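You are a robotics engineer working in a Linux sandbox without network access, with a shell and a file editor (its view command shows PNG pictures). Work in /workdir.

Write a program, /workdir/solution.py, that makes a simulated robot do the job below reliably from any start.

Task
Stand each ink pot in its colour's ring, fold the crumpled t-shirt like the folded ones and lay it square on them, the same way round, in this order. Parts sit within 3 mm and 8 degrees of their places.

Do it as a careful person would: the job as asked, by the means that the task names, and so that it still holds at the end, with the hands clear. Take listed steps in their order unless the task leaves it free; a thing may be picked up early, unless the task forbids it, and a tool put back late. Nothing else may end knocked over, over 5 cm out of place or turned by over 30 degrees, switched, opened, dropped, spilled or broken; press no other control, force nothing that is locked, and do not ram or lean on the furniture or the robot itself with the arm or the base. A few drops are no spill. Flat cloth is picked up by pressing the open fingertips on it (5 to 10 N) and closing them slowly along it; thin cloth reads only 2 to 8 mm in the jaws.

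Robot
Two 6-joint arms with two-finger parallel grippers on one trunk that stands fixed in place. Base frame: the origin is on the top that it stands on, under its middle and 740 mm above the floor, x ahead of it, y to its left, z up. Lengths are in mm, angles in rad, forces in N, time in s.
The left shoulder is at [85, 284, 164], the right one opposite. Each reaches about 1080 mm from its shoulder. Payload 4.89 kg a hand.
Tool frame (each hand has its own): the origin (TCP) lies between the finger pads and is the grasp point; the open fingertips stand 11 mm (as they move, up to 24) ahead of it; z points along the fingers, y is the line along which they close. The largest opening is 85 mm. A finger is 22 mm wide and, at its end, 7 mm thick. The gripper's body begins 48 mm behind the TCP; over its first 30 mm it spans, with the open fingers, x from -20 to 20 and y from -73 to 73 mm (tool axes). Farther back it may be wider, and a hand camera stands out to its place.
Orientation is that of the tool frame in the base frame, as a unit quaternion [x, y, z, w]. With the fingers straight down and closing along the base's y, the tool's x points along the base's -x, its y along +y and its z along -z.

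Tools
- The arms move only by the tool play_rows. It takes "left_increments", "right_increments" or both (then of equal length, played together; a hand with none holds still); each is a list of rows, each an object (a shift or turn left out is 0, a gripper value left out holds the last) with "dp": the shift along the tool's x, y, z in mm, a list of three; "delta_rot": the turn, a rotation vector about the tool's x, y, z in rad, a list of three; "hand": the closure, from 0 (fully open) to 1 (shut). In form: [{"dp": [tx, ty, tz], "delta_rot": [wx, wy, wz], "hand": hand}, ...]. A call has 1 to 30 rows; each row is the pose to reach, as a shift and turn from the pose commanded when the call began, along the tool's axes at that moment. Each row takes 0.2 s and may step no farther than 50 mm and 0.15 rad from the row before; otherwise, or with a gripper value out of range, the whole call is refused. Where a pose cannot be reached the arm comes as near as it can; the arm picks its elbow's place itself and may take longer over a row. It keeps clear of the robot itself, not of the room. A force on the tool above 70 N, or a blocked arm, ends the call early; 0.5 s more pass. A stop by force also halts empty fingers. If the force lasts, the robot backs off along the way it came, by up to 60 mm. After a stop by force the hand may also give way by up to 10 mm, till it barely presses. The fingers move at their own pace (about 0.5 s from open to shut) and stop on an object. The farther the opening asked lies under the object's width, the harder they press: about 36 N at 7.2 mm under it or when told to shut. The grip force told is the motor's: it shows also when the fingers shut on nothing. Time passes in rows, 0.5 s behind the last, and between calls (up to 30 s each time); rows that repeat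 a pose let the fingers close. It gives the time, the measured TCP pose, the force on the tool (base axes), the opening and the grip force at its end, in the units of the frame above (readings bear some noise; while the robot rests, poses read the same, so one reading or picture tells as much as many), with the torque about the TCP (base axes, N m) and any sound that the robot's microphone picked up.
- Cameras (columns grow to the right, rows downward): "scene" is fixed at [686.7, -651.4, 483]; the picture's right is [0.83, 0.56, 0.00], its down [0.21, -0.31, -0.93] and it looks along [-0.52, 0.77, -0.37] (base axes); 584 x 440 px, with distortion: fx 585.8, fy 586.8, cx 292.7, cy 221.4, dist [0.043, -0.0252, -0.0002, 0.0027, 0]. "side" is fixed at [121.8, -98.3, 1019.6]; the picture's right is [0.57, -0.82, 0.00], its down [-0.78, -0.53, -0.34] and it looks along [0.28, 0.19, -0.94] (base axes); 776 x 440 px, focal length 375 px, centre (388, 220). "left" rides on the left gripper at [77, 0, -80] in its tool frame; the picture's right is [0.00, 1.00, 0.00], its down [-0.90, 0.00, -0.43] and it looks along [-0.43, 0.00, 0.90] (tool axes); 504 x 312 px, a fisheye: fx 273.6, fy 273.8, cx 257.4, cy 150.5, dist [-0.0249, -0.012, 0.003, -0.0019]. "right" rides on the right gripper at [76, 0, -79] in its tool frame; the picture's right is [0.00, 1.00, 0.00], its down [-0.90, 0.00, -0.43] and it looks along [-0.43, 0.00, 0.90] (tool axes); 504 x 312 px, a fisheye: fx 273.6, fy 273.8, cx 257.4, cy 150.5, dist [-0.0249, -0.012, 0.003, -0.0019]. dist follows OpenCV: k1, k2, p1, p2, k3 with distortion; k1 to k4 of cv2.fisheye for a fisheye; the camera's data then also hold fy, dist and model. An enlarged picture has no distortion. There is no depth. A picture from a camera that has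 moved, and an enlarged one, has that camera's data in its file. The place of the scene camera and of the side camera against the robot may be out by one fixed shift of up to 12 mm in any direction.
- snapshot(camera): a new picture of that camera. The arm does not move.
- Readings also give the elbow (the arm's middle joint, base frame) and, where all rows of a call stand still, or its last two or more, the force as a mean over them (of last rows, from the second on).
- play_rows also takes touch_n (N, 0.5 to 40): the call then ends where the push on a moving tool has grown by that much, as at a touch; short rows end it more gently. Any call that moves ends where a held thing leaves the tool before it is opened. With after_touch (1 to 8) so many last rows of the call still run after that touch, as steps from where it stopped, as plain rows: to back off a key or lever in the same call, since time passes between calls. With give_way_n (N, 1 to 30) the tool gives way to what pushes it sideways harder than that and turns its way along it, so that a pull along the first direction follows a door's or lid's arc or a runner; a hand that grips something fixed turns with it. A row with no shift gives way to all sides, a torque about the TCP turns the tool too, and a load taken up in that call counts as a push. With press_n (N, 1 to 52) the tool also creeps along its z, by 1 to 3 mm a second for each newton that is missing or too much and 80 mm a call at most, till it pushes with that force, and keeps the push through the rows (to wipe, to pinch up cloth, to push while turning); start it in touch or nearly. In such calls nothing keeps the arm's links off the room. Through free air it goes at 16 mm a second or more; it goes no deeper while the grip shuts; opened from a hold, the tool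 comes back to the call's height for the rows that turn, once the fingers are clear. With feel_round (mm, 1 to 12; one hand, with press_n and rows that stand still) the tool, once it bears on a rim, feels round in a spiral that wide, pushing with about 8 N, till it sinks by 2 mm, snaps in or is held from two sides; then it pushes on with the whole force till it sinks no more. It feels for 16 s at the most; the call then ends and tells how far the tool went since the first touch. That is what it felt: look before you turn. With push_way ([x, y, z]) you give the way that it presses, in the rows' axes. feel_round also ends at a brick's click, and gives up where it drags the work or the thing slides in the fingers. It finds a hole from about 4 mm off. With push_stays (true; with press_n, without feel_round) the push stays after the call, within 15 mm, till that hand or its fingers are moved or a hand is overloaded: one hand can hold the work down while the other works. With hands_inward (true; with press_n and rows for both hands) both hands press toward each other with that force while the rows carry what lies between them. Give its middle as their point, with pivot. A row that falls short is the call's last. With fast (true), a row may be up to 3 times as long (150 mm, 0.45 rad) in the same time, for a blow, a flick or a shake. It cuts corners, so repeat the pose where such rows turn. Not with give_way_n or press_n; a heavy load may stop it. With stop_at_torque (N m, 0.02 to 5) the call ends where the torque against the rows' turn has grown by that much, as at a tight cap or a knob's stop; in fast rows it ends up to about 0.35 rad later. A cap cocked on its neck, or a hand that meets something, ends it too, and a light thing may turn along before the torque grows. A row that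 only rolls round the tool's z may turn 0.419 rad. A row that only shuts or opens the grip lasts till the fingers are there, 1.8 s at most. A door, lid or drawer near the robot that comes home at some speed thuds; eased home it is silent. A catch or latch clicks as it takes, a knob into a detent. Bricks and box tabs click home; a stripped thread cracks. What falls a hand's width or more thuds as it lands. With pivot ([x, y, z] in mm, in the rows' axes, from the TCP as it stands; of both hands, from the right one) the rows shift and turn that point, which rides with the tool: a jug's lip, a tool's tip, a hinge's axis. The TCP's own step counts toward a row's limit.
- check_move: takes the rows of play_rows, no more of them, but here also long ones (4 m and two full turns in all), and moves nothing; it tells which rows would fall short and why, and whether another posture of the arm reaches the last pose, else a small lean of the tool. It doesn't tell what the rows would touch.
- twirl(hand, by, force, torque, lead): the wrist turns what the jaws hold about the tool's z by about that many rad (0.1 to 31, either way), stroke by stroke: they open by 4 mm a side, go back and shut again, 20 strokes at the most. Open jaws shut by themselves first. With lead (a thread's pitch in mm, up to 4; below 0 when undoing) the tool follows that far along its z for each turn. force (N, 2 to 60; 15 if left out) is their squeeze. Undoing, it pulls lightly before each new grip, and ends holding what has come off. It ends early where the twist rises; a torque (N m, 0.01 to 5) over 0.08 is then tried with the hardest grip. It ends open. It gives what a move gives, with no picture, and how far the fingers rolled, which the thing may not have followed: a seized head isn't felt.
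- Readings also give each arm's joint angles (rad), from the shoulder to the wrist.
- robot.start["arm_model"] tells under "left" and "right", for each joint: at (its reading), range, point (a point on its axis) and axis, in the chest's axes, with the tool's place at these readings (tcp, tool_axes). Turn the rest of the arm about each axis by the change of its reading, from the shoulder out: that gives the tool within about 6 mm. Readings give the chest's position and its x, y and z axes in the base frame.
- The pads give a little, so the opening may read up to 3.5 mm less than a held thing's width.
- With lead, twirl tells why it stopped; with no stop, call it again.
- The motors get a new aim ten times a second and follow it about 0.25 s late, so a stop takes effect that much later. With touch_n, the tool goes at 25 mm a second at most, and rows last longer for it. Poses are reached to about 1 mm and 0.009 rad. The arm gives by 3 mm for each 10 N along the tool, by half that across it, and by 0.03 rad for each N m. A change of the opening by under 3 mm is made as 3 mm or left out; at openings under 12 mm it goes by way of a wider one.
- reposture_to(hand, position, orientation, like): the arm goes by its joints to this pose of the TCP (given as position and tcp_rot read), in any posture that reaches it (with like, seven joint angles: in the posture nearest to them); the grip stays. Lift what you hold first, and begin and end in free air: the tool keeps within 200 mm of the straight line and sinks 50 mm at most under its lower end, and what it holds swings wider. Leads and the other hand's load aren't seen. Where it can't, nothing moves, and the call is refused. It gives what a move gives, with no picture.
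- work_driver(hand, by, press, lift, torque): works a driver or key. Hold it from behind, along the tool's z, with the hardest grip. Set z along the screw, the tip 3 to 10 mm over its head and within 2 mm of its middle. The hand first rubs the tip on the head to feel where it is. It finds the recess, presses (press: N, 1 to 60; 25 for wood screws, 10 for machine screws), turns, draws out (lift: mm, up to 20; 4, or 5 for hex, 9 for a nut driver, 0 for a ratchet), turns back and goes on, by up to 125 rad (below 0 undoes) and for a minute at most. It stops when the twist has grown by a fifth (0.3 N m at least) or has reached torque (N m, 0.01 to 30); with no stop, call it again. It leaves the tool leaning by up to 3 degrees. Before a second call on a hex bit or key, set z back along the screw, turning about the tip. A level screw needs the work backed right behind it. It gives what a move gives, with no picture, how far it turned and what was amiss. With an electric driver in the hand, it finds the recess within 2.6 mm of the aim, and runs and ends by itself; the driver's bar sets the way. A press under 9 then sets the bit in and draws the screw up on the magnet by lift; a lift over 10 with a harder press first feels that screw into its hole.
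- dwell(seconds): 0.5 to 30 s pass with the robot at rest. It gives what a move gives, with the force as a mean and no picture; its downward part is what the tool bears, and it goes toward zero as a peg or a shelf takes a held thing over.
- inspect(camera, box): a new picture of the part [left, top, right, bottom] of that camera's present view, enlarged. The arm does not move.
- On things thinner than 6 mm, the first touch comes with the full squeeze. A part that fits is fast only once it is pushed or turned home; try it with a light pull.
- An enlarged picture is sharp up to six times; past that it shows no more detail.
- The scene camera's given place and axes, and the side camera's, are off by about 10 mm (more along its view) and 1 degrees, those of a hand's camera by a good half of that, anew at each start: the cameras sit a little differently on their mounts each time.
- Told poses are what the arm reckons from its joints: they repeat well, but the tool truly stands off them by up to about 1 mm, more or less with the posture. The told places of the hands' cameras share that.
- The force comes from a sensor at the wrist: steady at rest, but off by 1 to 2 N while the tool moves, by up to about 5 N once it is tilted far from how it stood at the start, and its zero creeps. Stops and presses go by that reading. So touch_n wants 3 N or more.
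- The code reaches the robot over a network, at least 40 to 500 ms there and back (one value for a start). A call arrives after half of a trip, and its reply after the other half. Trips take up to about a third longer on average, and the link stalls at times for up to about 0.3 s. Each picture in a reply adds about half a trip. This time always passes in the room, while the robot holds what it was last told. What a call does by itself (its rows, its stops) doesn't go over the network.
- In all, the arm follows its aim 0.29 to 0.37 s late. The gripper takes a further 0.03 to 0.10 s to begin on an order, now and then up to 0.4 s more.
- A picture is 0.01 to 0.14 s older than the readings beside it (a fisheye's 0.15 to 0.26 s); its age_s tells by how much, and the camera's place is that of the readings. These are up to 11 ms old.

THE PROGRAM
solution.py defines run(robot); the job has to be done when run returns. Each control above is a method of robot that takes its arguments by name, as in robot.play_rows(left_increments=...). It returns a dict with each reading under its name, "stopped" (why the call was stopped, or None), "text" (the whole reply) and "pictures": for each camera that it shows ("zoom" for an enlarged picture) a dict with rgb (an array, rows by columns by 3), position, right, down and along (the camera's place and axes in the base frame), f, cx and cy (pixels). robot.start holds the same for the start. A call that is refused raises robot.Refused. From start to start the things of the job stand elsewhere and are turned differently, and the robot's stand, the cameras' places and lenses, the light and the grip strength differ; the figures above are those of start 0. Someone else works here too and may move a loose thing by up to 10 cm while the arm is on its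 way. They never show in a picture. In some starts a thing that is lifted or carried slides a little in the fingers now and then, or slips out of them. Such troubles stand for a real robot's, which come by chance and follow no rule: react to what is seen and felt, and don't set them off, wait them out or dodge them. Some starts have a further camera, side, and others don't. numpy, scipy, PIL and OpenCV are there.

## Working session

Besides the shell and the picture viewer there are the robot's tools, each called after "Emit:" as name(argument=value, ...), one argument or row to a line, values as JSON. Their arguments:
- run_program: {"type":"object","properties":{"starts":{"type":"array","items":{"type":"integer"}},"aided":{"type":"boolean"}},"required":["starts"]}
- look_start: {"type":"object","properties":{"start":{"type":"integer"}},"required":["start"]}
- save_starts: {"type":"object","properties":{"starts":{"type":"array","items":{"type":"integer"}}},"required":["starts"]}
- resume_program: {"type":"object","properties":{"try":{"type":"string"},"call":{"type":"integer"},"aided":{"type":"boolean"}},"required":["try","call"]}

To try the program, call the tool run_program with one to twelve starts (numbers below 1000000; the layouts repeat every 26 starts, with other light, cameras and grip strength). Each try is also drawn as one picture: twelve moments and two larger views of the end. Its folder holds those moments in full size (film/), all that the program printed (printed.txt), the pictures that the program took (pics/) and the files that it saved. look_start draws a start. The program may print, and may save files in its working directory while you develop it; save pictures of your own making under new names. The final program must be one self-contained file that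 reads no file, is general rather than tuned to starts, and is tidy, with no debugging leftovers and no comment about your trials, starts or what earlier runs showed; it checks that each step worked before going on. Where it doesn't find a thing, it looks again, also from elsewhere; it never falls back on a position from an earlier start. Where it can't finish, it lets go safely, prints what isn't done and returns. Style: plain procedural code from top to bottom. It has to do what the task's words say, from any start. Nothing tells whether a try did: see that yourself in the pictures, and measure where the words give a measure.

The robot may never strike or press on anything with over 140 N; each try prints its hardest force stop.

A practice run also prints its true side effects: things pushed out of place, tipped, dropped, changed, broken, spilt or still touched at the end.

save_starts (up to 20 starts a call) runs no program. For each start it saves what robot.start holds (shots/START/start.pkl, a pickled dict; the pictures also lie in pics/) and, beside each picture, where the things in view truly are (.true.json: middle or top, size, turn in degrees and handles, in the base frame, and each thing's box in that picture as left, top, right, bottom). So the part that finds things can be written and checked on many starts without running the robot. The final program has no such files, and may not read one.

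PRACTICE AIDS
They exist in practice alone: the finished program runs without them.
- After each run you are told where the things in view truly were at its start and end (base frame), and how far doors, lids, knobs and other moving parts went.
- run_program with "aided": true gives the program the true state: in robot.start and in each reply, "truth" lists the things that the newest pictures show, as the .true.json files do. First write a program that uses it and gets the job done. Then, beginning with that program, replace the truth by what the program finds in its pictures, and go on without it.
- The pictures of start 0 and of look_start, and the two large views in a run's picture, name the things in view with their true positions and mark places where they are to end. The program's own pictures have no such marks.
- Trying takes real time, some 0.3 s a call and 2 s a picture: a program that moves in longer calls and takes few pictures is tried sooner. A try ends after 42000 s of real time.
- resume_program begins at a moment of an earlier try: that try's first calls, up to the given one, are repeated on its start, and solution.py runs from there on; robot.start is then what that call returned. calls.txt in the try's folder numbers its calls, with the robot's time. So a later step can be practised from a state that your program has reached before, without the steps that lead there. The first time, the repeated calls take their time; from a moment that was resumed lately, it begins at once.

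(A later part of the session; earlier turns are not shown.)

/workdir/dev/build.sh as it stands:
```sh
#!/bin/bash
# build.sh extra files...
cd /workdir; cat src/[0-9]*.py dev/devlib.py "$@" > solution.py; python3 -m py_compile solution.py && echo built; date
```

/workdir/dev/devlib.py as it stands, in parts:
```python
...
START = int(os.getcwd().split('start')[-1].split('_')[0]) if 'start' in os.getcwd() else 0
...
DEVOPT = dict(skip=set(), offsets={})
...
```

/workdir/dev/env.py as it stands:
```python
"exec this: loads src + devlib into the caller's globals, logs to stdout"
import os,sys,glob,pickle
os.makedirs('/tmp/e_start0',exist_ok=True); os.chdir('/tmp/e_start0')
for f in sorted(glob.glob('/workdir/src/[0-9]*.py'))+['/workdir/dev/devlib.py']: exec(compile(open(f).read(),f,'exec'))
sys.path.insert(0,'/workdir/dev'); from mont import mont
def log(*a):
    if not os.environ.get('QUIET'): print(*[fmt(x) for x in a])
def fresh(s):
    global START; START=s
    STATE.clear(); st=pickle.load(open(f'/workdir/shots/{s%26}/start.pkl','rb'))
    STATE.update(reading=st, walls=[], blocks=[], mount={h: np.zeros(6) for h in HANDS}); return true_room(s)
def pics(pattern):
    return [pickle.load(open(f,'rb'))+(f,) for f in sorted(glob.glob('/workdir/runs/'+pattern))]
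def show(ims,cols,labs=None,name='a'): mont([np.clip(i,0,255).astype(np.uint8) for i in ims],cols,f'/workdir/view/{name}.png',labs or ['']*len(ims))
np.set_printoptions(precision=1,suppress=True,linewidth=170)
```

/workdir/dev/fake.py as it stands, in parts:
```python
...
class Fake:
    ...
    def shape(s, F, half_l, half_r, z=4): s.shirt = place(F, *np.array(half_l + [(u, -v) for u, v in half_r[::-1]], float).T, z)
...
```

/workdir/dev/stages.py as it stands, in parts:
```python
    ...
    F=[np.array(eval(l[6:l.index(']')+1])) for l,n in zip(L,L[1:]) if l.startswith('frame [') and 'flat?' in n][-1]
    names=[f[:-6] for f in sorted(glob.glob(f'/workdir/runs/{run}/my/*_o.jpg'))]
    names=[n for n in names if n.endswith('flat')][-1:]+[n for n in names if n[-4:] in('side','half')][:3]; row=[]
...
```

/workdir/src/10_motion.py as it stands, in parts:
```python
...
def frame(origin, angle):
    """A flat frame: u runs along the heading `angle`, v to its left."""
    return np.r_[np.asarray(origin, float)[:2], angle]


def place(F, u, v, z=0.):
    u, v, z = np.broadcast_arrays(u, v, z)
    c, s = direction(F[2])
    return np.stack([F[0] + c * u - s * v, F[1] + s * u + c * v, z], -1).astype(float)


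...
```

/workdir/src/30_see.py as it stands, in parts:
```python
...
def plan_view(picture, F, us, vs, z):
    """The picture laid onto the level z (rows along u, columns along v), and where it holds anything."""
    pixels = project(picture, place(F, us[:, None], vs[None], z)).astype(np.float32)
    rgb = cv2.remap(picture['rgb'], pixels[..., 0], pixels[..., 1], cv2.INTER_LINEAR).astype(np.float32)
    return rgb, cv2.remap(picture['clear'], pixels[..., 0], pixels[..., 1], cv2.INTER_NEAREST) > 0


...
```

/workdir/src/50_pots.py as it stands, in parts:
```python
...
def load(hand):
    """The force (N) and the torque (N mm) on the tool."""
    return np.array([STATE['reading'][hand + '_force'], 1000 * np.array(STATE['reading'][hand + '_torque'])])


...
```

```bash
cd /workdir; grep -lE "leaves the tool|left the tool|slip" runs/0[23]*_start*/log.txt | head -20; grep -hE "^  #" runs/0[23]*_start*/log.txt | grep -oE "w=[0-9.]+ [A-Za-z][^:]{8,80}$" | sed 's/^w=[0-9.]* //' | sed 's/[0-9.]\+/N/g' | sort | uniq -c | sort -rn | head; echo; for s in 101 102 104 109 117; do grep -A14 "^plan" runs/037_start$s/log.txt | tail -16 | grep -E "^  #|TRUTH" | cut -c1-220 | tail -7; grep -E "TRUTH" runs/037_start$s/log.txt | tail -1;  echo; done; ls runs/037_start104
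```

```text
runs/030_start0/log.txt
runs/030_start6/log.txt
runs/036_start55/log.txt
runs/036_start59/log.txt
runs/036_start83/log.txt
runs/037_start112/log.txt

  #124 t=315.6 real=3021 rows=5  l:[277, 105, 31] e=1 F=[0.1, -0.9, 3.7]  w=6.5 r:[438, 101, 32] e=1 F=[-0.9, 0.6, 3.2]  w=6.8  
  #125 t=322.5 real=3307 rows=29  l:[263, 583, 252] e=2 F=[-0.6, 0.7, -1.7]  w=5.7 r:[275, 428, 246] e=3 F=[1.5, 0.6, -1.2]  w=6.5  
  #126 t=326.0 real=3399 rows=9  l:[434, 589, 91] e=1 F=[-0.4, -0.4, -0.4]  w=5.7 r:[443, 428, 93] e=1 F=[0.1, 0.0, -1.4]  w=6.1  
  #127 t=327.3 real=3428 rows=1  l:[434, 589, 91] e=0 F=[-0.4, 0.1, -0.4]  w=33.4 r:[443, 428, 93] e=0 F=[0.4, -0.4, -1.2]  w=33.8  
  #128 t=328.9 real=3470 rows=4  l:[484, 590, 133] e=1 F=[-0.5, -0.1, -0.2]  w=33.4 r:[494, 430, 134] e=0 F=[0.3, 0.3, -1.7]  w=33.8  
  #129 t=335.5 real=3487 rows=24  l:[414, 516, 281] e=1 F=[-0.1, 1.6, -1.0]  w=85.1 r:[512, -584, 259] e=1 F=[-0.5, 0.9, -0.5]  w=33.8  
 TRUTH {'centre': [373, 513, 56], 'top_z': 78.0, 'own_corners': [[289, 473, 48], [279, 616, 49], [349, 555, 51], [336, 453, 60]], 'lies_open': 0.3, 'neck': [260, 511, 43]}
 TRUTH {'centre': [373, 513, 56], 'top_z': 78.0, 'own_corners': [[289, 473, 48], [279, 616, 49], [349, 555, 51], [336, 453, 60]], 'lies_open': 0.3, 'neck': [260, 511, 43]}

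  #125 t=326.7 real=2810 rows=5  l:[411, 108, 32] e=1 F=[-0.3, 0.8, 3.3]  w=8.0 r:[255, 99, 32] e=3 F=[0.3, -1.5, 7.8]  w=8.4  
  #126 t=333.3 real=3136 rows=29  l:[196, 632, 296] e=2 F=[-0.3, -2.3, 1.2]  w=7.6 r:[206, 477, 289] e=4 F=[-1.1, 1.9, -1.0]  w=8.0  
  #127 t=336.5 real=3277 rows=12  l:[383, 635, 92] e=1 F=[-0.6, -1.9, 0.8]  w=7.6 r:[391, 480, 94] e=1 F=[-0.9, 1.6, -1.4]  w=7.6  
  #128 t=337.6 real=3322 rows=1  l:[384, 636, 92] e=1 F=[-0.4, -0.4, -0.2]  w=34.4 r:[392, 480, 94] e=1 F=[-0.8, 0.5, -0.2]  w=33.5  
  #129 t=339.2 real=3355 rows=4  l:[432, 635, 135] e=1 F=[-0.2, 0.5, -0.9]  w=34.4 r:[435, 480, 134] e=1 F=[-1.0, 0.6, -1.1]  w=33.5  
  #130 t=346.0 real=3368 rows=29  l:[365, 569, 276] e=1 F=[0.1, 0.6, -0.8]  w=84.8 r:[469, -700, 257] e=5 F=[-0.3, 0.1, -0.9]  w=33.5  
  #131 t=347.2 real=3371 rows=1  l:[363, 565, 281] e=0 F=[0.2, 0.6, 0.1]  w=84.8 r:[428, -728, 260] e=0 F=[0.0, 0.3, -0.6]  w=33.5  
 TRUTH {'centre': [321, 570, 56], 'top_z': 80.0, 'own_corners': [[232, 534, 48], [234, 667, 45], [300, 648, 58], [327, 536, 50]], 'lies_open': 0.3, 'neck': [207, 565, 43]}

  #127 t=363.1 real=3449 rows=5  l:[273, 159, 32] e=4 F=[-0.1, -0.8, 10.3]  w=6.4  
  #128 t=369.9 real=3634 rows=29  l:[280, 688, 231] e=6 F=[-0.4, -1.4, 0.4]  w=5.9 r:[289, 525, 236] e=1 F=[1.2, 1.3, 0.1]  w=6.8  
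  #129 t=372.3 real=3750 rows=6  l:[436, 690, 93] e=1 F=[-0.7, -1.3, 0.2]  w=5.9 r:[438, 524, 94] e=1 F=[1.1, 1.0, -0.1]  w=6.8  
  #130 t=373.9 real=3789 rows=1  l:[436, 690, 93] e=1 F=[-0.3, -0.7, 0.0]  w=34.1 r:[438, 524, 94] e=0 F=[1.2, 0.6, 0.1]  w=33.7  
  #131 t=375.9 real=3824 rows=4  l:[485, 690, 133] e=1 F=[-0.2, -0.9, -0.3]  w=34.1 r:[489, 526, 134] e=0 F=[1.3, 0.4, -0.6]  w=33.7  
  #132 t=382.7 real=3844 rows=29  l:[419, 620, 271] e=0 F=[-0.1, -1.0, 0.0]  w=85.1 r:[495, -672, 246] e=5 F=[0.1, 0.3, -0.4]  w=33.7  
  #133 t=384.1 real=3848 rows=2  l:[414, 615, 281] e=0 F=[0.1, -1.0, -0.1]  w=85.1 r:[428, -729, 260] e=0 F=[0.2, 0.5, -0.2]  w=33.7  
 TRUTH {'centre': [370, 618, 56], 'top_z': 78.0, 'own_corners': [[289, 558, 47], [277, 711, 44], [368, 634, 54], [342, 551, 55]], 'lies_open': 0.3, 'neck': [251, 629, 43]}

  #128 t=330.1 real=2951 rows=5  l:[396, 113, 32] e=1 F=[-0.8, 0.4, 3.4]  w=7.1 r:[240, 120, 32] e=3 F=[-1.0, -1.2, 9.7]  w=6.1  
  #129 t=336.7 real=3260 rows=29  l:[186, 633, 300] e=5 F=[0.0, -2.5, 0.4]  w=6.8 r:[203, 479, 292] e=3 F=[0.0, 0.7, -1.2]  w=5.4  
  #130 t=340.5 real=3382 rows=11  l:[384, 643, 93] e=2 F=[-0.3, -1.3, 1.0]  w=6.8 r:[393, 481, 94] e=1 F=[-1.0, 0.5, 0.2]  w=5.1  
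  #131 t=342.4 real=3423 rows=1  l:[385, 642, 92] e=2 F=[0.8, 0.2, -0.3]  w=33.7 r:[393, 482, 94] e=0 F=[-0.8, -1.1, 0.4]  w=34.3  
  #132 t=343.9 real=3459 rows=4  l:[433, 642, 134] e=1 F=[-0.2, 0.2, -0.3]  w=33.7 r:[437, 481, 135] e=1 F=[-0.8, -0.3, 0.1]  w=34.3  
  #133 t=350.4 real=3480 rows=29  l:[365, 570, 276] e=0 F=[0.0, 0.6, -0.7]  w=85.3 r:[460, -702, 254] e=5 F=[-0.6, 0.0, 0.0]  w=34.3  
  #134 t=351.3 real=3482 rows=1  l:[362, 568, 281] e=1 F=[0.1, 1.0, -1.3]  w=85.3 r:[428, -728, 260] e=1 F=[-0.4, 0.5, 0.1]  w=34.3  
 TRUTH {'centre': [324, 569, 57], 'top_z': 80.0, 'own_corners': [[220, 490, 55], [231, 668, 44], [319, 647, 59], [316, 513, 52]], 'lies_open': 0.3, 'neck': [215, 566, 45]}

  #129 t=344.5 real=3391 rows=5  l:[274, 181, 32] e=4 F=[0.8, 1.2, 9.7]  w=6.4 r:[424, 147, 30] e=1 F=[-1.1, 0.8, 1.3]  w=1.6  
  #130 t=351.2 real=3560 rows=29  l:[303, 688, 208] e=6 F=[0.0, -0.7, -0.2]  w=6.0 r:[315, 524, 214] e=1 F=[0.4, 0.9, -0.5]  w=1.2  
  #131 t=353.0 real=3623 rows=5  l:[435, 689, 92] e=1 F=[-0.2, -0.1, -0.3]  w=6.0 r:[438, 524, 93] e=2 F=[0.7, -1.0, -1.0]  w=1.2  
  #132 t=354.2 real=3679 rows=1  l:[435, 689, 93] e=1 F=[0.5, 0.0, -0.4]  w=34.0 r:[438, 524, 93] e=0 F=[0.6, -1.0, -1.0]  w=34.4  
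  #133 t=355.8 real=3729 rows=4  l:[486, 690, 133] e=0 F=[0.4, -0.4, -0.3]  w=34.0 r:[488, 526, 133] e=1 F=[1.6, -0.7, -0.6]  w=34.4  
  #134 t=362.5 real=3748 rows=29  l:[420, 620, 271] e=1 F=[0.1, -0.7, -0.5]  w=85.2 r:[496, -671, 249] e=3 F=[0.7, 0.6, 0.3]  w=34.4  
  #135 t=363.7 real=3751 rows=2  l:[414, 616, 281] e=0 F=[-0.2, -0.6, -1.1]  w=85.2 r:[428, -729, 260] e=1 F=[0.4, 0.3, 0.7]  w=34.4  
 TRUTH {'centre': [370, 614, 57], 'top_z': 85.0, 'own_corners': [[286, 564, 48], [285, 668, 50], [339, 632, 54], [311, 541, 56]], 'lies_open': 0.3, 'neck': [255, 641, 43]}

calls.txt
film
film.png
keep113.pkl
keep122.pkl
keep75.pkl
log.txt
my
pics
printed.txt
solution.py
```

```bash
cd /workdir; grep -hE "leaves the tool|left the tool|slip" runs/030_start[06]/log.txt | cut -c1-220; cat > dev/b38.py <<'E'
DEVOPT['end'] = True
if START == 138: DEVOPT['topple'] = (1, 3)
E
dev/build.sh dev/b38.py
```

```text
  #29 t=58.4 real=217 rows=6  l:[476, 661, 260] e=1 F=[0.2, 0.2, 0.0] w=85.3 r:[412, -158, 132] e=25 F=[-0.4, 0.4, 0.4] w=0.0 stopped in row 6 (right hand): the held thing left the tool; the commanded pose  
  TEXT time_s: 58.4 | left_position: [476.4, 660.6, 260.4] | left_tcp_rot: [-0.259, 0.966, 0.003, -0.001] | left_force: [0.2, 0.2, 0.0] | left_torque: [-0.02, 0.02, 0.01] | left_width: 85.3 | left_finger_force: 0.0 | lef
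  #26 t=67.6 real=255 rows=3  r:[431, -176, 86] e=9 F=[-1.4, 2.0, 9.7] w=0.0 stopped in row 3 (right hand): the held thing left the tool; the commanded pose  
built
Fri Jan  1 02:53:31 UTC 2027
```

Emit:
run_program(
  starts=[133,136,137,138,139,140,147,148,149,150,152,155],
)

```text
start 133: the program ran to its end; ended at 467 s after 220 calls; force stops 0; side effects: none; picture: runs/038_start133/film.png
truly, at the start (base frame, mm): red ink pot middle [134.0, -288.0, 25.0], turned 131.0 degrees; orange ink pot middle [215.0, -76.0, 25.0], turned -28.0 degrees; green ink pot middle [212.0, -233.0, 25.0], turned 115.0 degrees; teal ink pot middle [407.0, -151.0, 25.0], turned -24.0 degrees; black ink pot middle [262.0, -157.0, 25.0], turned 43.0 degrees; crumpled cream t-shirt middle [311.0, 59.0, 21.0], its own corners (two of the hem, then the upper outer ends) [[350.0, 45.0, 3.0], [366.0, 63.0, 2.0], [316.0, 155.0, 1.0], [401.0, -44.0, 2.0]], the middle of its top edge [303.0, 10.0, 1.0], 29% lying open; ink pot rack middle [327.0, -325.0, 10.0], turned 90.0 degrees
truly, at the end (base frame, mm): red ink pot middle [436.0, -324.0, 30.0], turned 43.0 degrees; orange ink pot middle [381.0, -325.0, 30.0], turned -58.0 degrees; green ink pot middle [327.0, -324.0, 30.0], turned 105.0 degrees; teal ink pot middle [273.0, -324.0, 30.0], turned -24.0 degrees; black ink pot middle [220.0, -325.0, 30.0], turned 44.0 degrees; crumpled cream t-shirt middle [319.0, 471.0, 56.0], its own corners (two of the hem, then the upper outer ends) [[232.0, 423.0, 44.0], [246.0, 568.0, 28.0], [300.0, 567.0, 55.0], [297.0, 417.0, 51.0]], the middle of its top edge [201.0, 463.0, 43.0], 29% lying open; folded cream t-shirt middle [312.0, 465.0, 31.0], turned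 91.0 degrees; folded cream t-shirt middle [302.0, 461.0, 10.0], turned 89.0 degrees; ink pot rack middle [327.0, -325.0, 10.0], turned 90.0 degrees
Done: the ink pots stand in their rings, and the t-shirt lies folded on the pile.

start 136: the program ran to its end; ended at 366 s after 215 calls; force stops 0; side effects: none; picture: runs/038_start136/film.png
truly, at the start (base frame, mm): red ink pot middle [523.0, 13.0, 25.0], turned 97.0 degrees; orange ink pot middle [433.0, 43.0, 25.0], turned -130.0 degrees; green ink pot middle [493.0, -64.0, 25.0], turned 146.0 degrees; teal ink pot middle [183.0, -76.0, 25.0], turned 148.0 degrees; black ink pot middle [182.0, -21.0, 25.0], turned 82.0 degrees; crumpled cream t-shirt middle [264.0, 187.0, 21.0], its own corners (two of the hem, then the upper outer ends) [[304.0, 177.0, 3.0], [318.0, 197.0, 2.0], [260.0, 283.0, 1.0], [364.0, 93.0, 2.0]], the middle of its top edge [261.0, 138.0, 1.0], 28% lying open; ink pot rack middle [377.0, -175.0, 10.0], turned 90.0 degrees
truly, at the end (base frame, mm): red ink pot middle [486.0, -174.0, 30.0], turned 87.0 degrees; orange ink pot middle [431.0, -174.0, 30.0], turned -139.0 degrees; green ink pot middle [377.0, -174.0, 30.0], turned 146.0 degrees; teal ink pot middle [324.0, -174.0, 30.0], turned 118.0 degrees; black ink pot middle [270.0, -174.0, 30.0], turned 142.0 degrees; crumpled cream t-shirt middle [264.0, 187.0, 21.0], its own corners (two of the hem, then the upper outer ends) [[304.0, 177.0, 3.0], [318.0, 197.0, 2.0], [260.0, 283.0, 1.0], [364.0, 93.0, 2.0]], the middle of its top edge [261.0, 138.0, 1.0], 28% lying open; folded cream t-shirt middle [362.0, 615.0, 31.0], turned 91.0 degrees; folded cream t-shirt middle [352.0, 611.0, 10.0],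 turned 89.0 degrees; ink pot rack middle [377.0, -175.0, 10.0], turned 90.0 degrees
Stopped: 1 of the ink pots could not be stood in their rings. Not done: stand the ink pots in their rings; fold the t-shirt and lay it on the pile.

start 137: the program ran to its end; ended at 340 s after 142 calls; force stops 0; side effects: none; picture: runs/038_start137/film.png
truly, at the start (base frame, mm): red ink pot middle [236.0, 15.0, 25.0], turned -72.0 degrees; orange ink pot middle [377.0, -78.0, 25.0], turned -154.0 degrees; green ink pot middle [533.0, -23.0, 25.0], turned -6.0 degrees; teal ink pot middle [305.0, -16.0, 25.0], turned -16.0 degrees; black ink pot middle [149.0, -69.0, 25.0], turned 75.0 degrees; crumpled cream t-shirt middle [348.0, 258.0, 21.0], its own corners (two of the hem, then the upper outer ends) [[383.0, 234.0, 2.0], [403.0, 249.0, 2.0], [376.0, 350.0, 1.0], [411.0, 136.0, 2.0]], the middle of its top edge [329.0, 212.0, 1.0], 29% lying open; ink pot rack middle [377.0, -175.0, 10.0], turned 90.0 degrees
truly, at the end (base frame, mm): red ink pot middle [485.0, -175.0, 30.0], turned -100.0 degrees; orange ink pot middle [431.0, -176.0, 30.0], turned -164.0 degrees; green ink pot middle [377.0, -174.0, 30.0], turned -16.0 degrees; teal ink pot middle [322.0, -175.0, 30.0], turned -36.0 degrees; black ink pot middle [269.0, -175.0, 30.0], turned 35.0 degrees; crumpled cream t-shirt middle [376.0, 625.0, 57.0], its own corners (two of the hem, then the upper outer ends) [[307.0, 550.0, 51.0], [306.0, 705.0, 42.0], [345.0, 692.0, 63.0], [364.0, 547.0, 66.0]], the middle of its top edge [258.0, 616.0, 43.0], 30% lying open; folded cream t-shirt middle [362.0, 615.0, 31.0], turned 91.0 degrees; folded cream t-shirt middle [352.0, 611.0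, 10.0], turned 89.0 degrees
Stopped: the folded t-shirt does not lie square on the pile. Not done: fold the t-shirt and lay it on the pile.

start 138: the program ran to its end; ended at 645 s after 303 calls; force stops 0; side effects: none; picture: runs/038_start138/film.png
truly, at the start (base frame, mm): red ink pot middle [405.0, -16.0, 25.0], turned -23.0 degrees; orange ink pot middle [158.0, -113.0, 25.0], turned -178.0 degrees; green ink pot middle [417.0, -95.0, 25.0], turned 125.0 degrees; teal ink pot middle [509.0, -17.0, 25.0], turned 164.0 degrees; black ink pot middle [304.0, -36.0, 25.0], turned -127.0 degrees; crumpled cream t-shirt middle [341.0, 282.0, 21.0], its own corners (two of the hem, then the upper outer ends) [[382.0, 277.0, 2.0], [393.0, 299.0, 2.0], [324.0, 377.0, 1.0], [452.0, 202.0, 1.0]], the middle of its top edge [344.0, 233.0, 1.0], 28% lying open; ink pot rack middle [377.0, -175.0, 10.0], turned 90.0 degrees
truly, at the end (base frame, mm): red ink pot middle [486.0, -174.0, 30.0], turned -32.0 degrees; orange ink pot middle [433.0, -175.0, 30.0], turned 152.0 degrees; green ink pot middle [379.0, -175.0, 30.0], turned 84.0 degrees; teal ink pot middle [325.0, -174.0, 30.0], turned 144.0 degrees; black ink pot middle [270.0, -175.0, 30.0], turned -106.0 degrees; crumpled cream t-shirt middle [369.0, 618.0, 55.0], its own corners (two of the hem, then the upper outer ends) [[288.0, 553.0, 46.0], [278.0, 703.0, 46.0], [334.0, 642.0, 53.0], [329.0, 543.0, 56.0]], the middle of its top edge [251.0, 634.0, 43.0], 29% lying open; folded cream t-shirt middle [362.0, 615.0, 31.0], turned 91.0 degrees; folded cream t-shirt middle [352.0, 611.0, 10.0], turned 89.0 degrees
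Done: the ink pots stand in their rings, and the t-shirt lies folded on the pile.

start 139: the program ran to its end; ended at 356 s after 136 calls; force stops 0; side effects: none; picture: runs/038_start139/film.png
truly, at the start (base frame, mm): red ink pot middle [373.0, 37.0, 25.0], turned 105.0 degrees; orange ink pot middle [162.0, 128.0, 25.0], turned -120.0 degrees; green ink pot middle [309.0, -90.0, 25.0], turned -115.0 degrees; teal ink pot middle [435.0, -20.0, 25.0], turned -130.0 degrees; black ink pot middle [291.0, -23.0, 25.0], turned -70.0 degrees; crumpled cream t-shirt middle [471.0, 140.0, 21.0], its own corners (two of the hem, then the upper outer ends) [[492.0, 104.0, 2.0], [515.0, 108.0, 2.0], [537.0, 210.0, 1.0], [474.0, 4.0, 1.0]], the middle of its top edge [434.0, 108.0, 1.0], 28% lying open; folded cream t-shirt middle [761.0, 461.0, 31.0], turned 46.0 degrees; folded cream t-shirt middle [751.0, 466.0, 10.0], turned 44.0 degrees
truly, at the end (base frame, mm): red ink pot middle [289.0, -183.0, 30.0], turned 30.0 degrees; orange ink pot middle [251.0, -145.0, 30.0], turned -106.0 degrees; green ink pot middle [213.0, -107.0, 30.0], turned -90.0 degrees; teal ink pot middle [175.0, -69.0, 30.0], turned 164.0 degrees; black ink pot middle [136.0, -30.0, 30.0], turned -36.0 degrees; crumpled cream t-shirt middle [766.0, 455.0, 58.0], its own corners (two of the hem, then the upper outer ends) [[665.0, 463.0, 46.0], [768.0, 581.0, 43.0], [798.0, 517.0, 57.0], [708.0, 446.0, 66.0]], the middle of its top edge [672.0, 525.0, 43.0], 28% lying open; folded cream t-shirt middle [761.0, 461.0, 31.0], turned 46.0 degrees; folded cream t-shirt middle [751.0, 466.0, 10.0], turned 44.0 degrees
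Done: the ink pots stand in their rings, and the t-shirt lies folded on the pile.

start 140: the program ran to its end; ended at 355 s after 142 calls; force stops 0; side effects: none; picture: runs/038_start140/film.png
truly, at the start (base frame, mm): red ink pot middle [452.0, -99.0, 25.0], turned 85.0 degrees; orange ink pot middle [168.0, 41.0, 25.0], turned 127.0 degrees; green ink pot middle [475.0, -8.0, 25.0], turned -24.0 degrees; teal ink pot middle [187.0, -106.0, 25.0], turned -178.0 degrees; black ink pot middle [280.0, 87.0, 25.0], turned -77.0 degrees; crumpled cream t-shirt middle [283.0, 226.0, 21.0], its own corners (two of the hem, then the upper outer ends) [[321.0, 209.0, 2.0], [338.0, 226.0, 2.0], [296.0, 322.0, 1.0], [365.0, 116.0, 2.0]], the middle of its top edge [272.0, 179.0, 1.0], 28% lying open; ink pot rack middle [377.0, -175.0, 10.0], turned 90.0 degrees
truly, at the end (base frame, mm): red ink pot middle [486.0, -174.0, 30.0], turned 34.0 degrees; orange ink pot middle [432.0, -174.0, 30.0], turned 87.0 degrees; green ink pot middle [376.0, -175.0, 30.0], turned -24.0 degrees; teal ink pot middle [323.0, -174.0, 30.0], turned 151.0 degrees; black ink pot middle [270.0, -175.0, 30.0], turned -88.0 degrees; crumpled cream t-shirt middle [376.0, 615.0, 55.0], its own corners (two of the hem, then the upper outer ends) [[283.0, 565.0, 50.0], [270.0, 699.0, 47.0], [349.0, 670.0, 54.0], [373.0, 558.0, 50.0]], the middle of its top edge [268.0, 613.0, 44.0], 28% lying open; folded cream t-shirt middle [362.0, 615.0, 31.0], turned 91.0 degrees; folded cream t-shirt middle [352.0, 611.0, 10.0], turned 89.0 degrees
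Done: the ink pots stand in their rings, and the t-shirt lies folded on the pile.

start 147: the program ran to its end; ended at 380 s after 147 calls; force stops 0; side effects: none; picture: runs/038_start147/film.png
truly, at the start (base frame, mm): red ink pot middle [461.0, -58.0, 25.0], turned -121.0 degrees; orange ink pot middle [404.0, -104.0, 25.0], turned 15.0 degrees; green ink pot middle [263.0, 7.0, 25.0], turned 85.0 degrees; teal ink pot middle [193.0, -177.0, 25.0], turned -105.0 degrees; black ink pot middle [353.0, 0.0, 25.0], turned 120.0 degrees; crumpled cream t-shirt middle [285.0, 241.0, 21.0], its own corners (two of the hem, then the upper outer ends) [[326.0, 245.0, 2.0], [332.0, 268.0, 2.0], [249.0, 330.0, 1.0], [410.0, 186.0, 2.0]], the middle of its top edge [298.0, 194.0, 1.0], 28% lying open; ink pot rack middle [377.0, -175.0, 10.0], turned 90.0 degrees
truly, at the end (base frame, mm): red ink pot middle [484.0, -174.0, 30.0], turned -131.0 degrees; orange ink pot middle [430.0, -174.0, 30.0], turned -59.0 degrees; green ink pot middle [378.0, -174.0, 30.0], turned 55.0 degrees; teal ink pot middle [322.0, -173.0, 30.0], turned -55.0 degrees; black ink pot middle [270.0, -173.0, 30.0], turned 140.0 degrees; crumpled cream t-shirt middle [376.0, 619.0, 58.0], its own corners (two of the hem, then the upper outer ends) [[302.0, 553.0, 48.0], [288.0, 716.0, 41.0], [369.0, 670.0, 54.0], [357.0, 546.0, 63.0]], the middle of its top edge [260.0, 612.0, 43.0], 29% lying open; folded cream t-shirt middle [362.0, 615.0, 31.0], turned 91.0 degrees; folded cream t-shirt middle [352.0, 611.0, 10.0], turned 89.0 degrees
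Done: the ink pots stand in their rings, and the t-shirt lies folded on the pile.

start 148: the program ran to its end; ended at 367 s after 159 calls; force stops 0; side effects: none; picture: runs/038_start148/film.png
truly, at the start (base frame, mm): red ink pot middle [475.0, -96.0, 25.0], turned 83.0 degrees; orange ink pot middle [342.0, -5.0, 25.0], turned -33.0 degrees; green ink pot middle [210.0, -5.0, 25.0], turned -9.0 degrees; teal ink pot middle [403.0, 59.0, 25.0], turned 16.0 degrees; black ink pot middle [101.0, -63.0, 25.0], turned 59.0 degrees; crumpled cream t-shirt middle [360.0, 279.0, 21.0], its own corners (two of the hem, then the upper outer ends) [[402.0, 279.0, 2.0], [410.0, 302.0, 2.0], [332.0, 371.0, 1.0], [481.0, 214.0, 2.0]], the middle of its top edge [370.0, 231.0, 1.0], 28% lying open; ink pot rack middle [377.0, -175.0, 10.0], turned 90.0 degrees
truly, at the end (base frame, mm): red ink pot middle [486.0, -175.0, 30.0], turned 44.0 degrees; orange ink pot middle [431.0, -175.0, 30.0], turned -99.0 degrees; green ink pot middle [376.0, -176.0, 30.0], turned -39.0 degrees; teal ink pot middle [324.0, -175.0, 30.0], turned -7.0 degrees; black ink pot middle [270.0, -175.0, 30.0], turned 29.0 degrees; crumpled cream t-shirt middle [374.0, 615.0, 59.0], its own corners (two of the hem, then the upper outer ends) [[306.0, 533.0, 45.0], [301.0, 694.0, 46.0], [371.0, 664.0, 65.0], [365.0, 572.0, 73.0]], the middle of its top edge [253.0, 598.0, 43.0], 27% lying open; folded cream t-shirt middle [362.0, 615.0, 31.0], turned 91.0 degrees; folded cream t-shirt middle [352.0, 611.0, 10.0], turned 89.0 degrees
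Done: the ink pots stand in their rings, and the t-shirt lies folded on the pile.

start 149: the program ran to its end; ended at 357 s after 143 calls; force stops 0; side effects: none; picture: runs/038_start149/film.png
truly, at the start (base frame, mm): red ink pot middle [143.0, -133.0, 25.0], turned -20.0 degrees; orange ink pot middle [221.0, -98.0, 25.0], turned 171.0 degrees; green ink pot middle [378.0, -73.0, 25.0], turned 6.0 degrees; teal ink pot middle [250.0, 76.0, 25.0], turned 75.0 degrees; black ink pot middle [378.0, 64.0, 25.0], turned 110.0 degrees; crumpled cream t-shirt middle [380.0, 279.0, 21.0], its own corners (two of the hem, then the upper outer ends) [[413.0, 254.0, 2.0], [433.0, 267.0, 2.0], [414.0, 369.0, 1.0], [434.0, 153.0, 2.0]], the middle of its top edge [357.0, 236.0, 1.0], 29% lying open; ink pot rack middle [377.0, -175.0, 10.0], turned 90.0 degrees
truly, at the end (base frame, mm): red ink pot middle [485.0, -175.0, 30.0], turned -60.0 degrees; orange ink pot middle [430.0, -176.0, 30.0], turned -150.0 degrees; green ink pot middle [377.0, -176.0, 30.0], turned -5.0 degrees; teal ink pot middle [322.0, -175.0, 30.0], turned 45.0 degrees; black ink pot middle [269.0, -176.0, 30.0], turned 120.0 degrees; crumpled cream t-shirt middle [363.0, 610.0, 57.0], its own corners (two of the hem, then the upper outer ends) [[348.0, 511.0, 24.0], [326.0, 718.0, 24.0], [338.0, 687.0, 55.0], [317.0, 531.0, 44.0]], the middle of its top edge [243.0, 620.0, 34.0], 33% lying open; folded cream t-shirt middle [362.0, 615.0, 31.0], turned 91.0 degrees; folded cream t-shirt middle [352.0, 611.0, 10.0], turned 89.0 degrees
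Stopped: the folded t-shirt does not lie square on the pile. Not done: fold the t-shirt and lay it on the pile.

start 150: the program ran to its end; ended at 377 s after 151 calls; force stops 0; side effects: none; picture: runs/038_start150/film.png
truly, at the start (base frame, mm): red ink pot middle [402.0, 44.0, 25.0], turned -111.0 degrees; orange ink pot middle [467.0, 95.0, 25.0], turned -19.0 degrees; green ink pot middle [526.0, -69.0, 25.0], turned -137.0 degrees; teal ink pot middle [182.0, -41.0, 25.0], turned -149.0 degrees; black ink pot middle [281.0, -23.0, 25.0], turned -40.0 degrees; crumpled cream t-shirt middle [311.0, 270.0, 21.0], its own corners (two of the hem, then the upper outer ends) [[352.0, 263.0, 3.0], [364.0, 284.0, 2.0], [299.0, 366.0, 1.0], [418.0, 185.0, 2.0]], the middle of its top edge [312.0, 221.0, 1.0], 28% lying open; ink pot rack middle [377.0, -175.0, 10.0], turned 90.0 degrees; folded cream t-shirt middle [362.0, 615.0, 31.0], turned 91.0 degrees; folded cream t-shirt middle [352.0, 611.0, 10.0], turned 89.0 degrees
truly, at the end (base frame, mm): red ink pot middle [485.0, -175.0, 30.0], turned -130.0 degrees; orange ink pot middle [430.0, -174.0, 30.0], turned -29.0 degrees; green ink pot middle [376.0, -174.0, 30.0], turned -136.0 degrees; teal ink pot middle [324.0, -174.0, 30.0], turned -179.0 degrees; black ink pot middle [270.0, -174.0, 30.0], turned -9.0 degrees; crumpled cream t-shirt middle [367.0, 611.0, 57.0], its own corners (two of the hem, then the upper outer ends) [[297.0, 517.0, 41.0], [294.0, 705.0, 42.0], [326.0, 685.0, 58.0], [363.0, 563.0, 57.0]], the middle of its top edge [246.0, 582.0, 39.0], 30% lying open; folded cream t-shirt middle [362.0, 615.0, 31.0], turned 91.0 degrees; folded cream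 t-shirt middle [352.0, 611.0, 10.0], turned 89.0 degrees
Done: the ink pots stand in their rings, and the t-shirt lies folded on the pile.

start 152: the program ran to its end; ended at 425 s after 154 calls; force stops 0; side effects: none; picture: runs/038_start152/film.png
truly, at the start (base frame, mm): red ink pot middle [289.0, 50.0, 25.0], turned 164.0 degrees; orange ink pot middle [211.0, 23.0, 25.0], turned 107.0 degrees; green ink pot middle [389.0, 7.0, 25.0], turned 22.0 degrees; teal ink pot middle [271.0, -13.0, 25.0], turned 104.0 degrees; black ink pot middle [110.0, -52.0, 25.0], turned -119.0 degrees; crumpled cream t-shirt middle [276.0, 185.0, 21.0], its own corners (two of the hem, then the upper outer ends) [[315.0, 170.0, 2.0], [331.0, 189.0, 2.0], [282.0, 281.0, 1.0], [365.0, 81.0, 2.0]], the middle of its top edge [268.0, 137.0, 1.0], 28% lying open; ink pot rack middle [277.0, -175.0, 10.0], turned 90.0 degrees
truly, at the end (base frame, mm): red ink pot middle [384.0, -174.0, 30.0], turned 133.0 degrees; orange ink pot middle [329.0, -175.0, 30.0], turned 46.0 degrees; green ink pot middle [276.0, -175.0, 30.0], turned 31.0 degrees; teal ink pot middle [222.0, -175.0, 30.0], turned 83.0 degrees; black ink pot middle [168.0, -176.0, 30.0], turned -139.0 degrees; crumpled cream t-shirt middle [257.0, 616.0, 56.0], its own corners (two of the hem, then the upper outer ends) [[167.0, 528.0, 48.0], [181.0, 661.0, 58.0], [242.0, 671.0, 60.0], [232.0, 583.0, 54.0]], the middle of its top edge [145.0, 638.0, 36.0], 29% lying open; folded cream t-shirt middle [262.0, 615.0, 31.0], turned 91.0 degrees; folded cream t-shirt middle [252.0, 611.0, 10.0], turned 89.0 degrees
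Done: the ink pots stand in their rings, and the t-shirt lies folded on the pile.

start 155: the program ran to its end; ended at 356 s after 139 calls; force stops 0; side effects: none; picture: runs/038_start155/film.png
truly, at the start (base frame, mm): red ink pot middle [237.0, -34.0, 25.0], turned 3.0 degrees; orange ink pot middle [148.0, -31.0, 25.0], turned -113.0 degrees; green ink pot middle [370.0, -20.0, 25.0], turned -76.0 degrees; teal ink pot middle [437.0, -78.0, 25.0], turned 13.0 degrees; black ink pot middle [473.0, -138.0, 25.0], turned 9.0 degrees; crumpled cream t-shirt middle [221.0, 211.0, 21.0], its own corners (two of the hem, then the upper outer ends) [[261.0, 199.0, 2.0], [275.0, 218.0, 2.0], [223.0, 308.0, 1.0], [314.0, 112.0, 2.0]], the middle of its top edge [215.0, 163.0, 1.0], 28% lying open; ink pot rack middle [327.0, -225.0, 10.0], turned 90.0 degrees
truly, at the end (base frame, mm): red ink pot middle [431.0, -226.0, 30.0], turned -27.0 degrees; orange ink pot middle [377.0, -225.0, 30.0], turned -153.0 degrees; green ink pot middle [323.0, -226.0, 30.0], turned -86.0 degrees; teal ink pot middle [269.0, -225.0, 30.0], turned 3.0 degrees; black ink pot middle [215.0, -225.0, 30.0], turned -2.0 degrees; crumpled cream t-shirt middle [323.0, 570.0, 56.0], its own corners (two of the hem, then the upper outer ends) [[240.0, 533.0, 44.0], [259.0, 660.0, 8.0], [277.0, 639.0, 56.0], [296.0, 508.0, 58.0]], the middle of its top edge [200.0, 556.0, 43.0], 29% lying open; folded cream t-shirt middle [312.0, 565.0, 31.0], turned 91.0 degrees; folded cream t-shirt middle [302.0, 561.0, 10.0], turned 89.0 degrees
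Done: the ink pots stand in their rings, and the t-shirt lies folded on the pile.
```

```bash
cd /workdir; export OMP_NUM_THREADS=1; cat > dev/ends.py <<'E'
"ends.py RUN [STARTS]: last top view (rectified in the pile frame) and side view of each try"
import os; os.environ['QUIET']='1'
exec(open('/workdir/dev/env.py').read())
ims=[];labs=[]
runs=[f'/workdir/runs/{sys.argv[1]}_start{s}' for s in sys.argv[2:]] or sorted(glob.glob(f'/workdir/runs/{sys.argv[1]}_start*'))
for run in runs:
    s=int(run.split('start')[-1]); T=fresh(s); E=sorted(glob.glob(run+'/my/*_end.pkl'))
    if not E: continue
    p=pickle.load(open(E[-1],'rb'))[0]; F=frame(place(T,362,615),T[2]+181); us=np.arange(150,-150,-1.)
    im=plan_view(p,F,us,us,50.)[0]; im=np.clip(im*190/np.percentile(im[100:200,100:200],70),0,255).astype(np.uint8)
    for v in (-94.5,0,94.5): im[::4,int(150-v)]=(255,0,0)
    for u in (-114.5,114.5): im[int(150-u),::4]=(255,0,0)
    ims.append(im); labs.append(str(s))
    if os.environ.get('SIDE'):
        S=sorted(glob.glob(run+'/my/*_endside.png')); ims.append(cv2.resize(cv2.imread(S[-1])[:,:,::-1],(300,300)) if S else 0*im); labs.append('')
show(ims,4,labs)
E
python3 dev/ends.py 038; grep -H "^end" runs/038*/log.txt | cut -c9-
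```

```text
_start133/log.txt:end [-108.0, -116.7] [117.3, 96.5] [109.1, 90.6]
_start137/log.txt:end [-119.7, -123.1] [112.8, 98.1] [109.2, 90.6]
_start138/log.txt:end [-111.4, -110.9] [117.0, 101.0] [108.6, 90.5]
_start139/log.txt:end [-120.2, -105.3] [117.4, 100.7] [108.5, 90.5]
_start140/log.txt:end [-114.5, -102.5] [109.0, 101.5] [108.0, 90.0]
_start147/log.txt:end [-120.5, -114.7] [112.3, 99.4] [108.8, 90.5]
_start148/log.txt:end [-119.5, -94.2] [117.4, 90.4] [109.2, 90.6]
_start149/log.txt:end [-117.0, -110.6] [119.3, 119.7] [108.5, 90.5]
_start150/log.txt:end [-119.6, -112.1] [125.2, 105.9] [108.5, 90.5]
_start152/log.txt:end [-104.0, -102.1] [123.6, 111.3] [108.6, 91.2]
_start155/log.txt:end [-116.8, -113.3] [117.3, 91.0] [108.6, 91.3]
```

View /workdir/view/a.png

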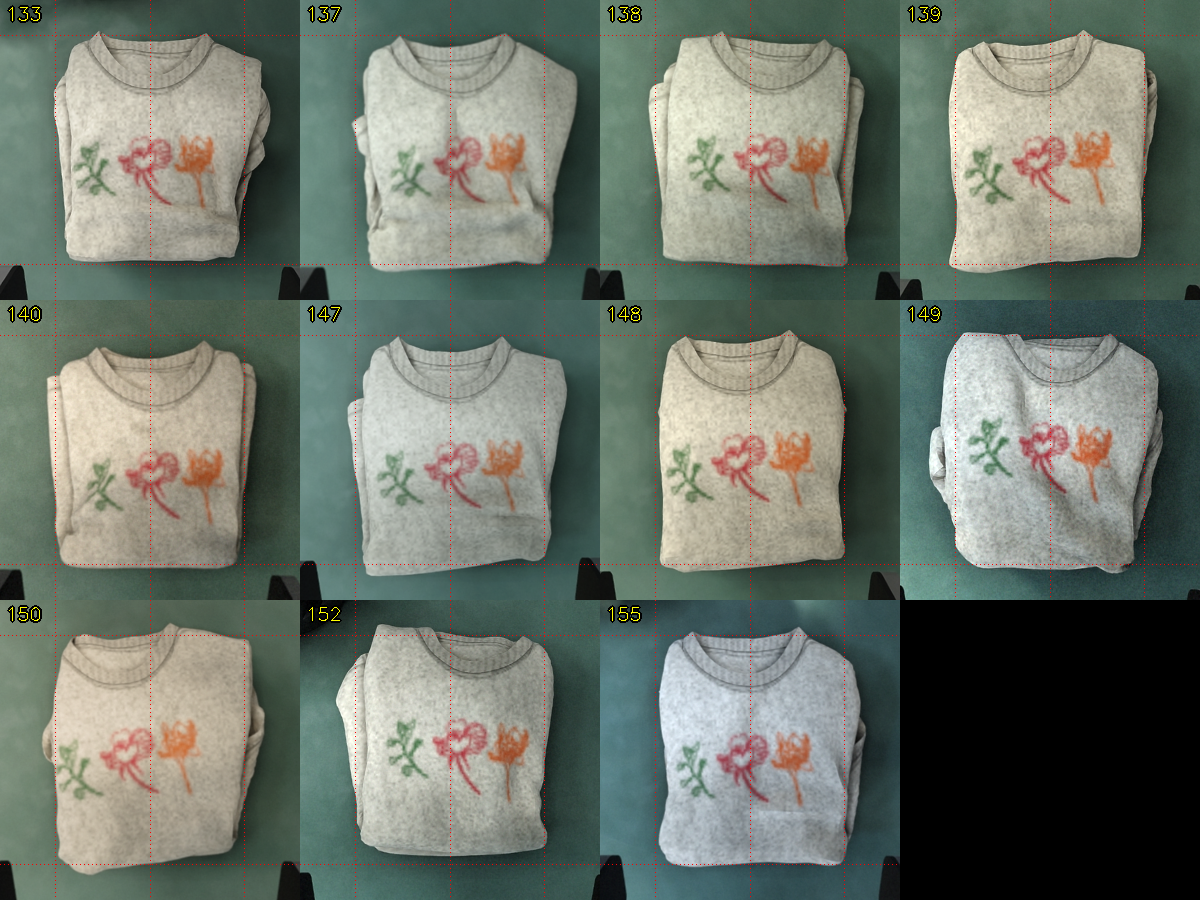

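```bash
cd /workdir; export OMP_NUM_THREADS=1; cat > dev/stages2.py <<'E'
"stages2.py RUN STARTS: strip, half-folded packet and end, all rectified"
import os,re; os.environ['QUIET']='1'
exec(open('/workdir/dev/env.py').read())
ims=[];labs=[]
def norm(im): return np.clip(im*190/np.percentile(im[im.shape[0]//5:im.shape[0]//2,im.shape[1]//3:-im.shape[1]//3],70),0,255).astype(np.uint8)
for s in sys.argv[2:]:
    run=f'/workdir/runs/{sys.argv[1]}_start{s}'; L=open(run+'/log.txt').read().split('\n'); T=fresh(int(s))
    F=[np.array(eval(l[6:l.index(']')+1])) for l in L if l.startswith('frame [')][-1]
    names=[f[:-6] for f in sorted(glob.glob(run+'/my/*_o.jpg'))]
    get=lambda k: pickle.load(open([n for n in names if n.endswith(k)][-1]+'.pkl','rb'))[0]
    vs=np.arange(140,-140,-1.4)
    a=norm(plan_view(get('side'),F,np.arange(30,-460,-1.4),vs,5.)[0])
    b=norm(plan_view(get('half'),F,np.arange(30,-250,-1.4),vs,10.)[0])
    c=norm(plan_view(get('end'),frame(place(T,362,615),T[2]+181),np.arange(140,-140,-1.4),vs,50.)[0])
    for im in (a,b,c):
        for v in (-94.5,0,94.5): im[::4,int((140-v)/1.4)]=(255,0,0)
    im=np.zeros((400,400,3),np.uint8); im[:350,:200]=a; im[:200,200:]=b; im[200:,200:]=c
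    ims.append(im); labs.append(s)
show(ims,3,labs)
E
python3 dev/stages2.py 038 133 137 138 140 147 148 149 150 152
```

```text
(no output)
```

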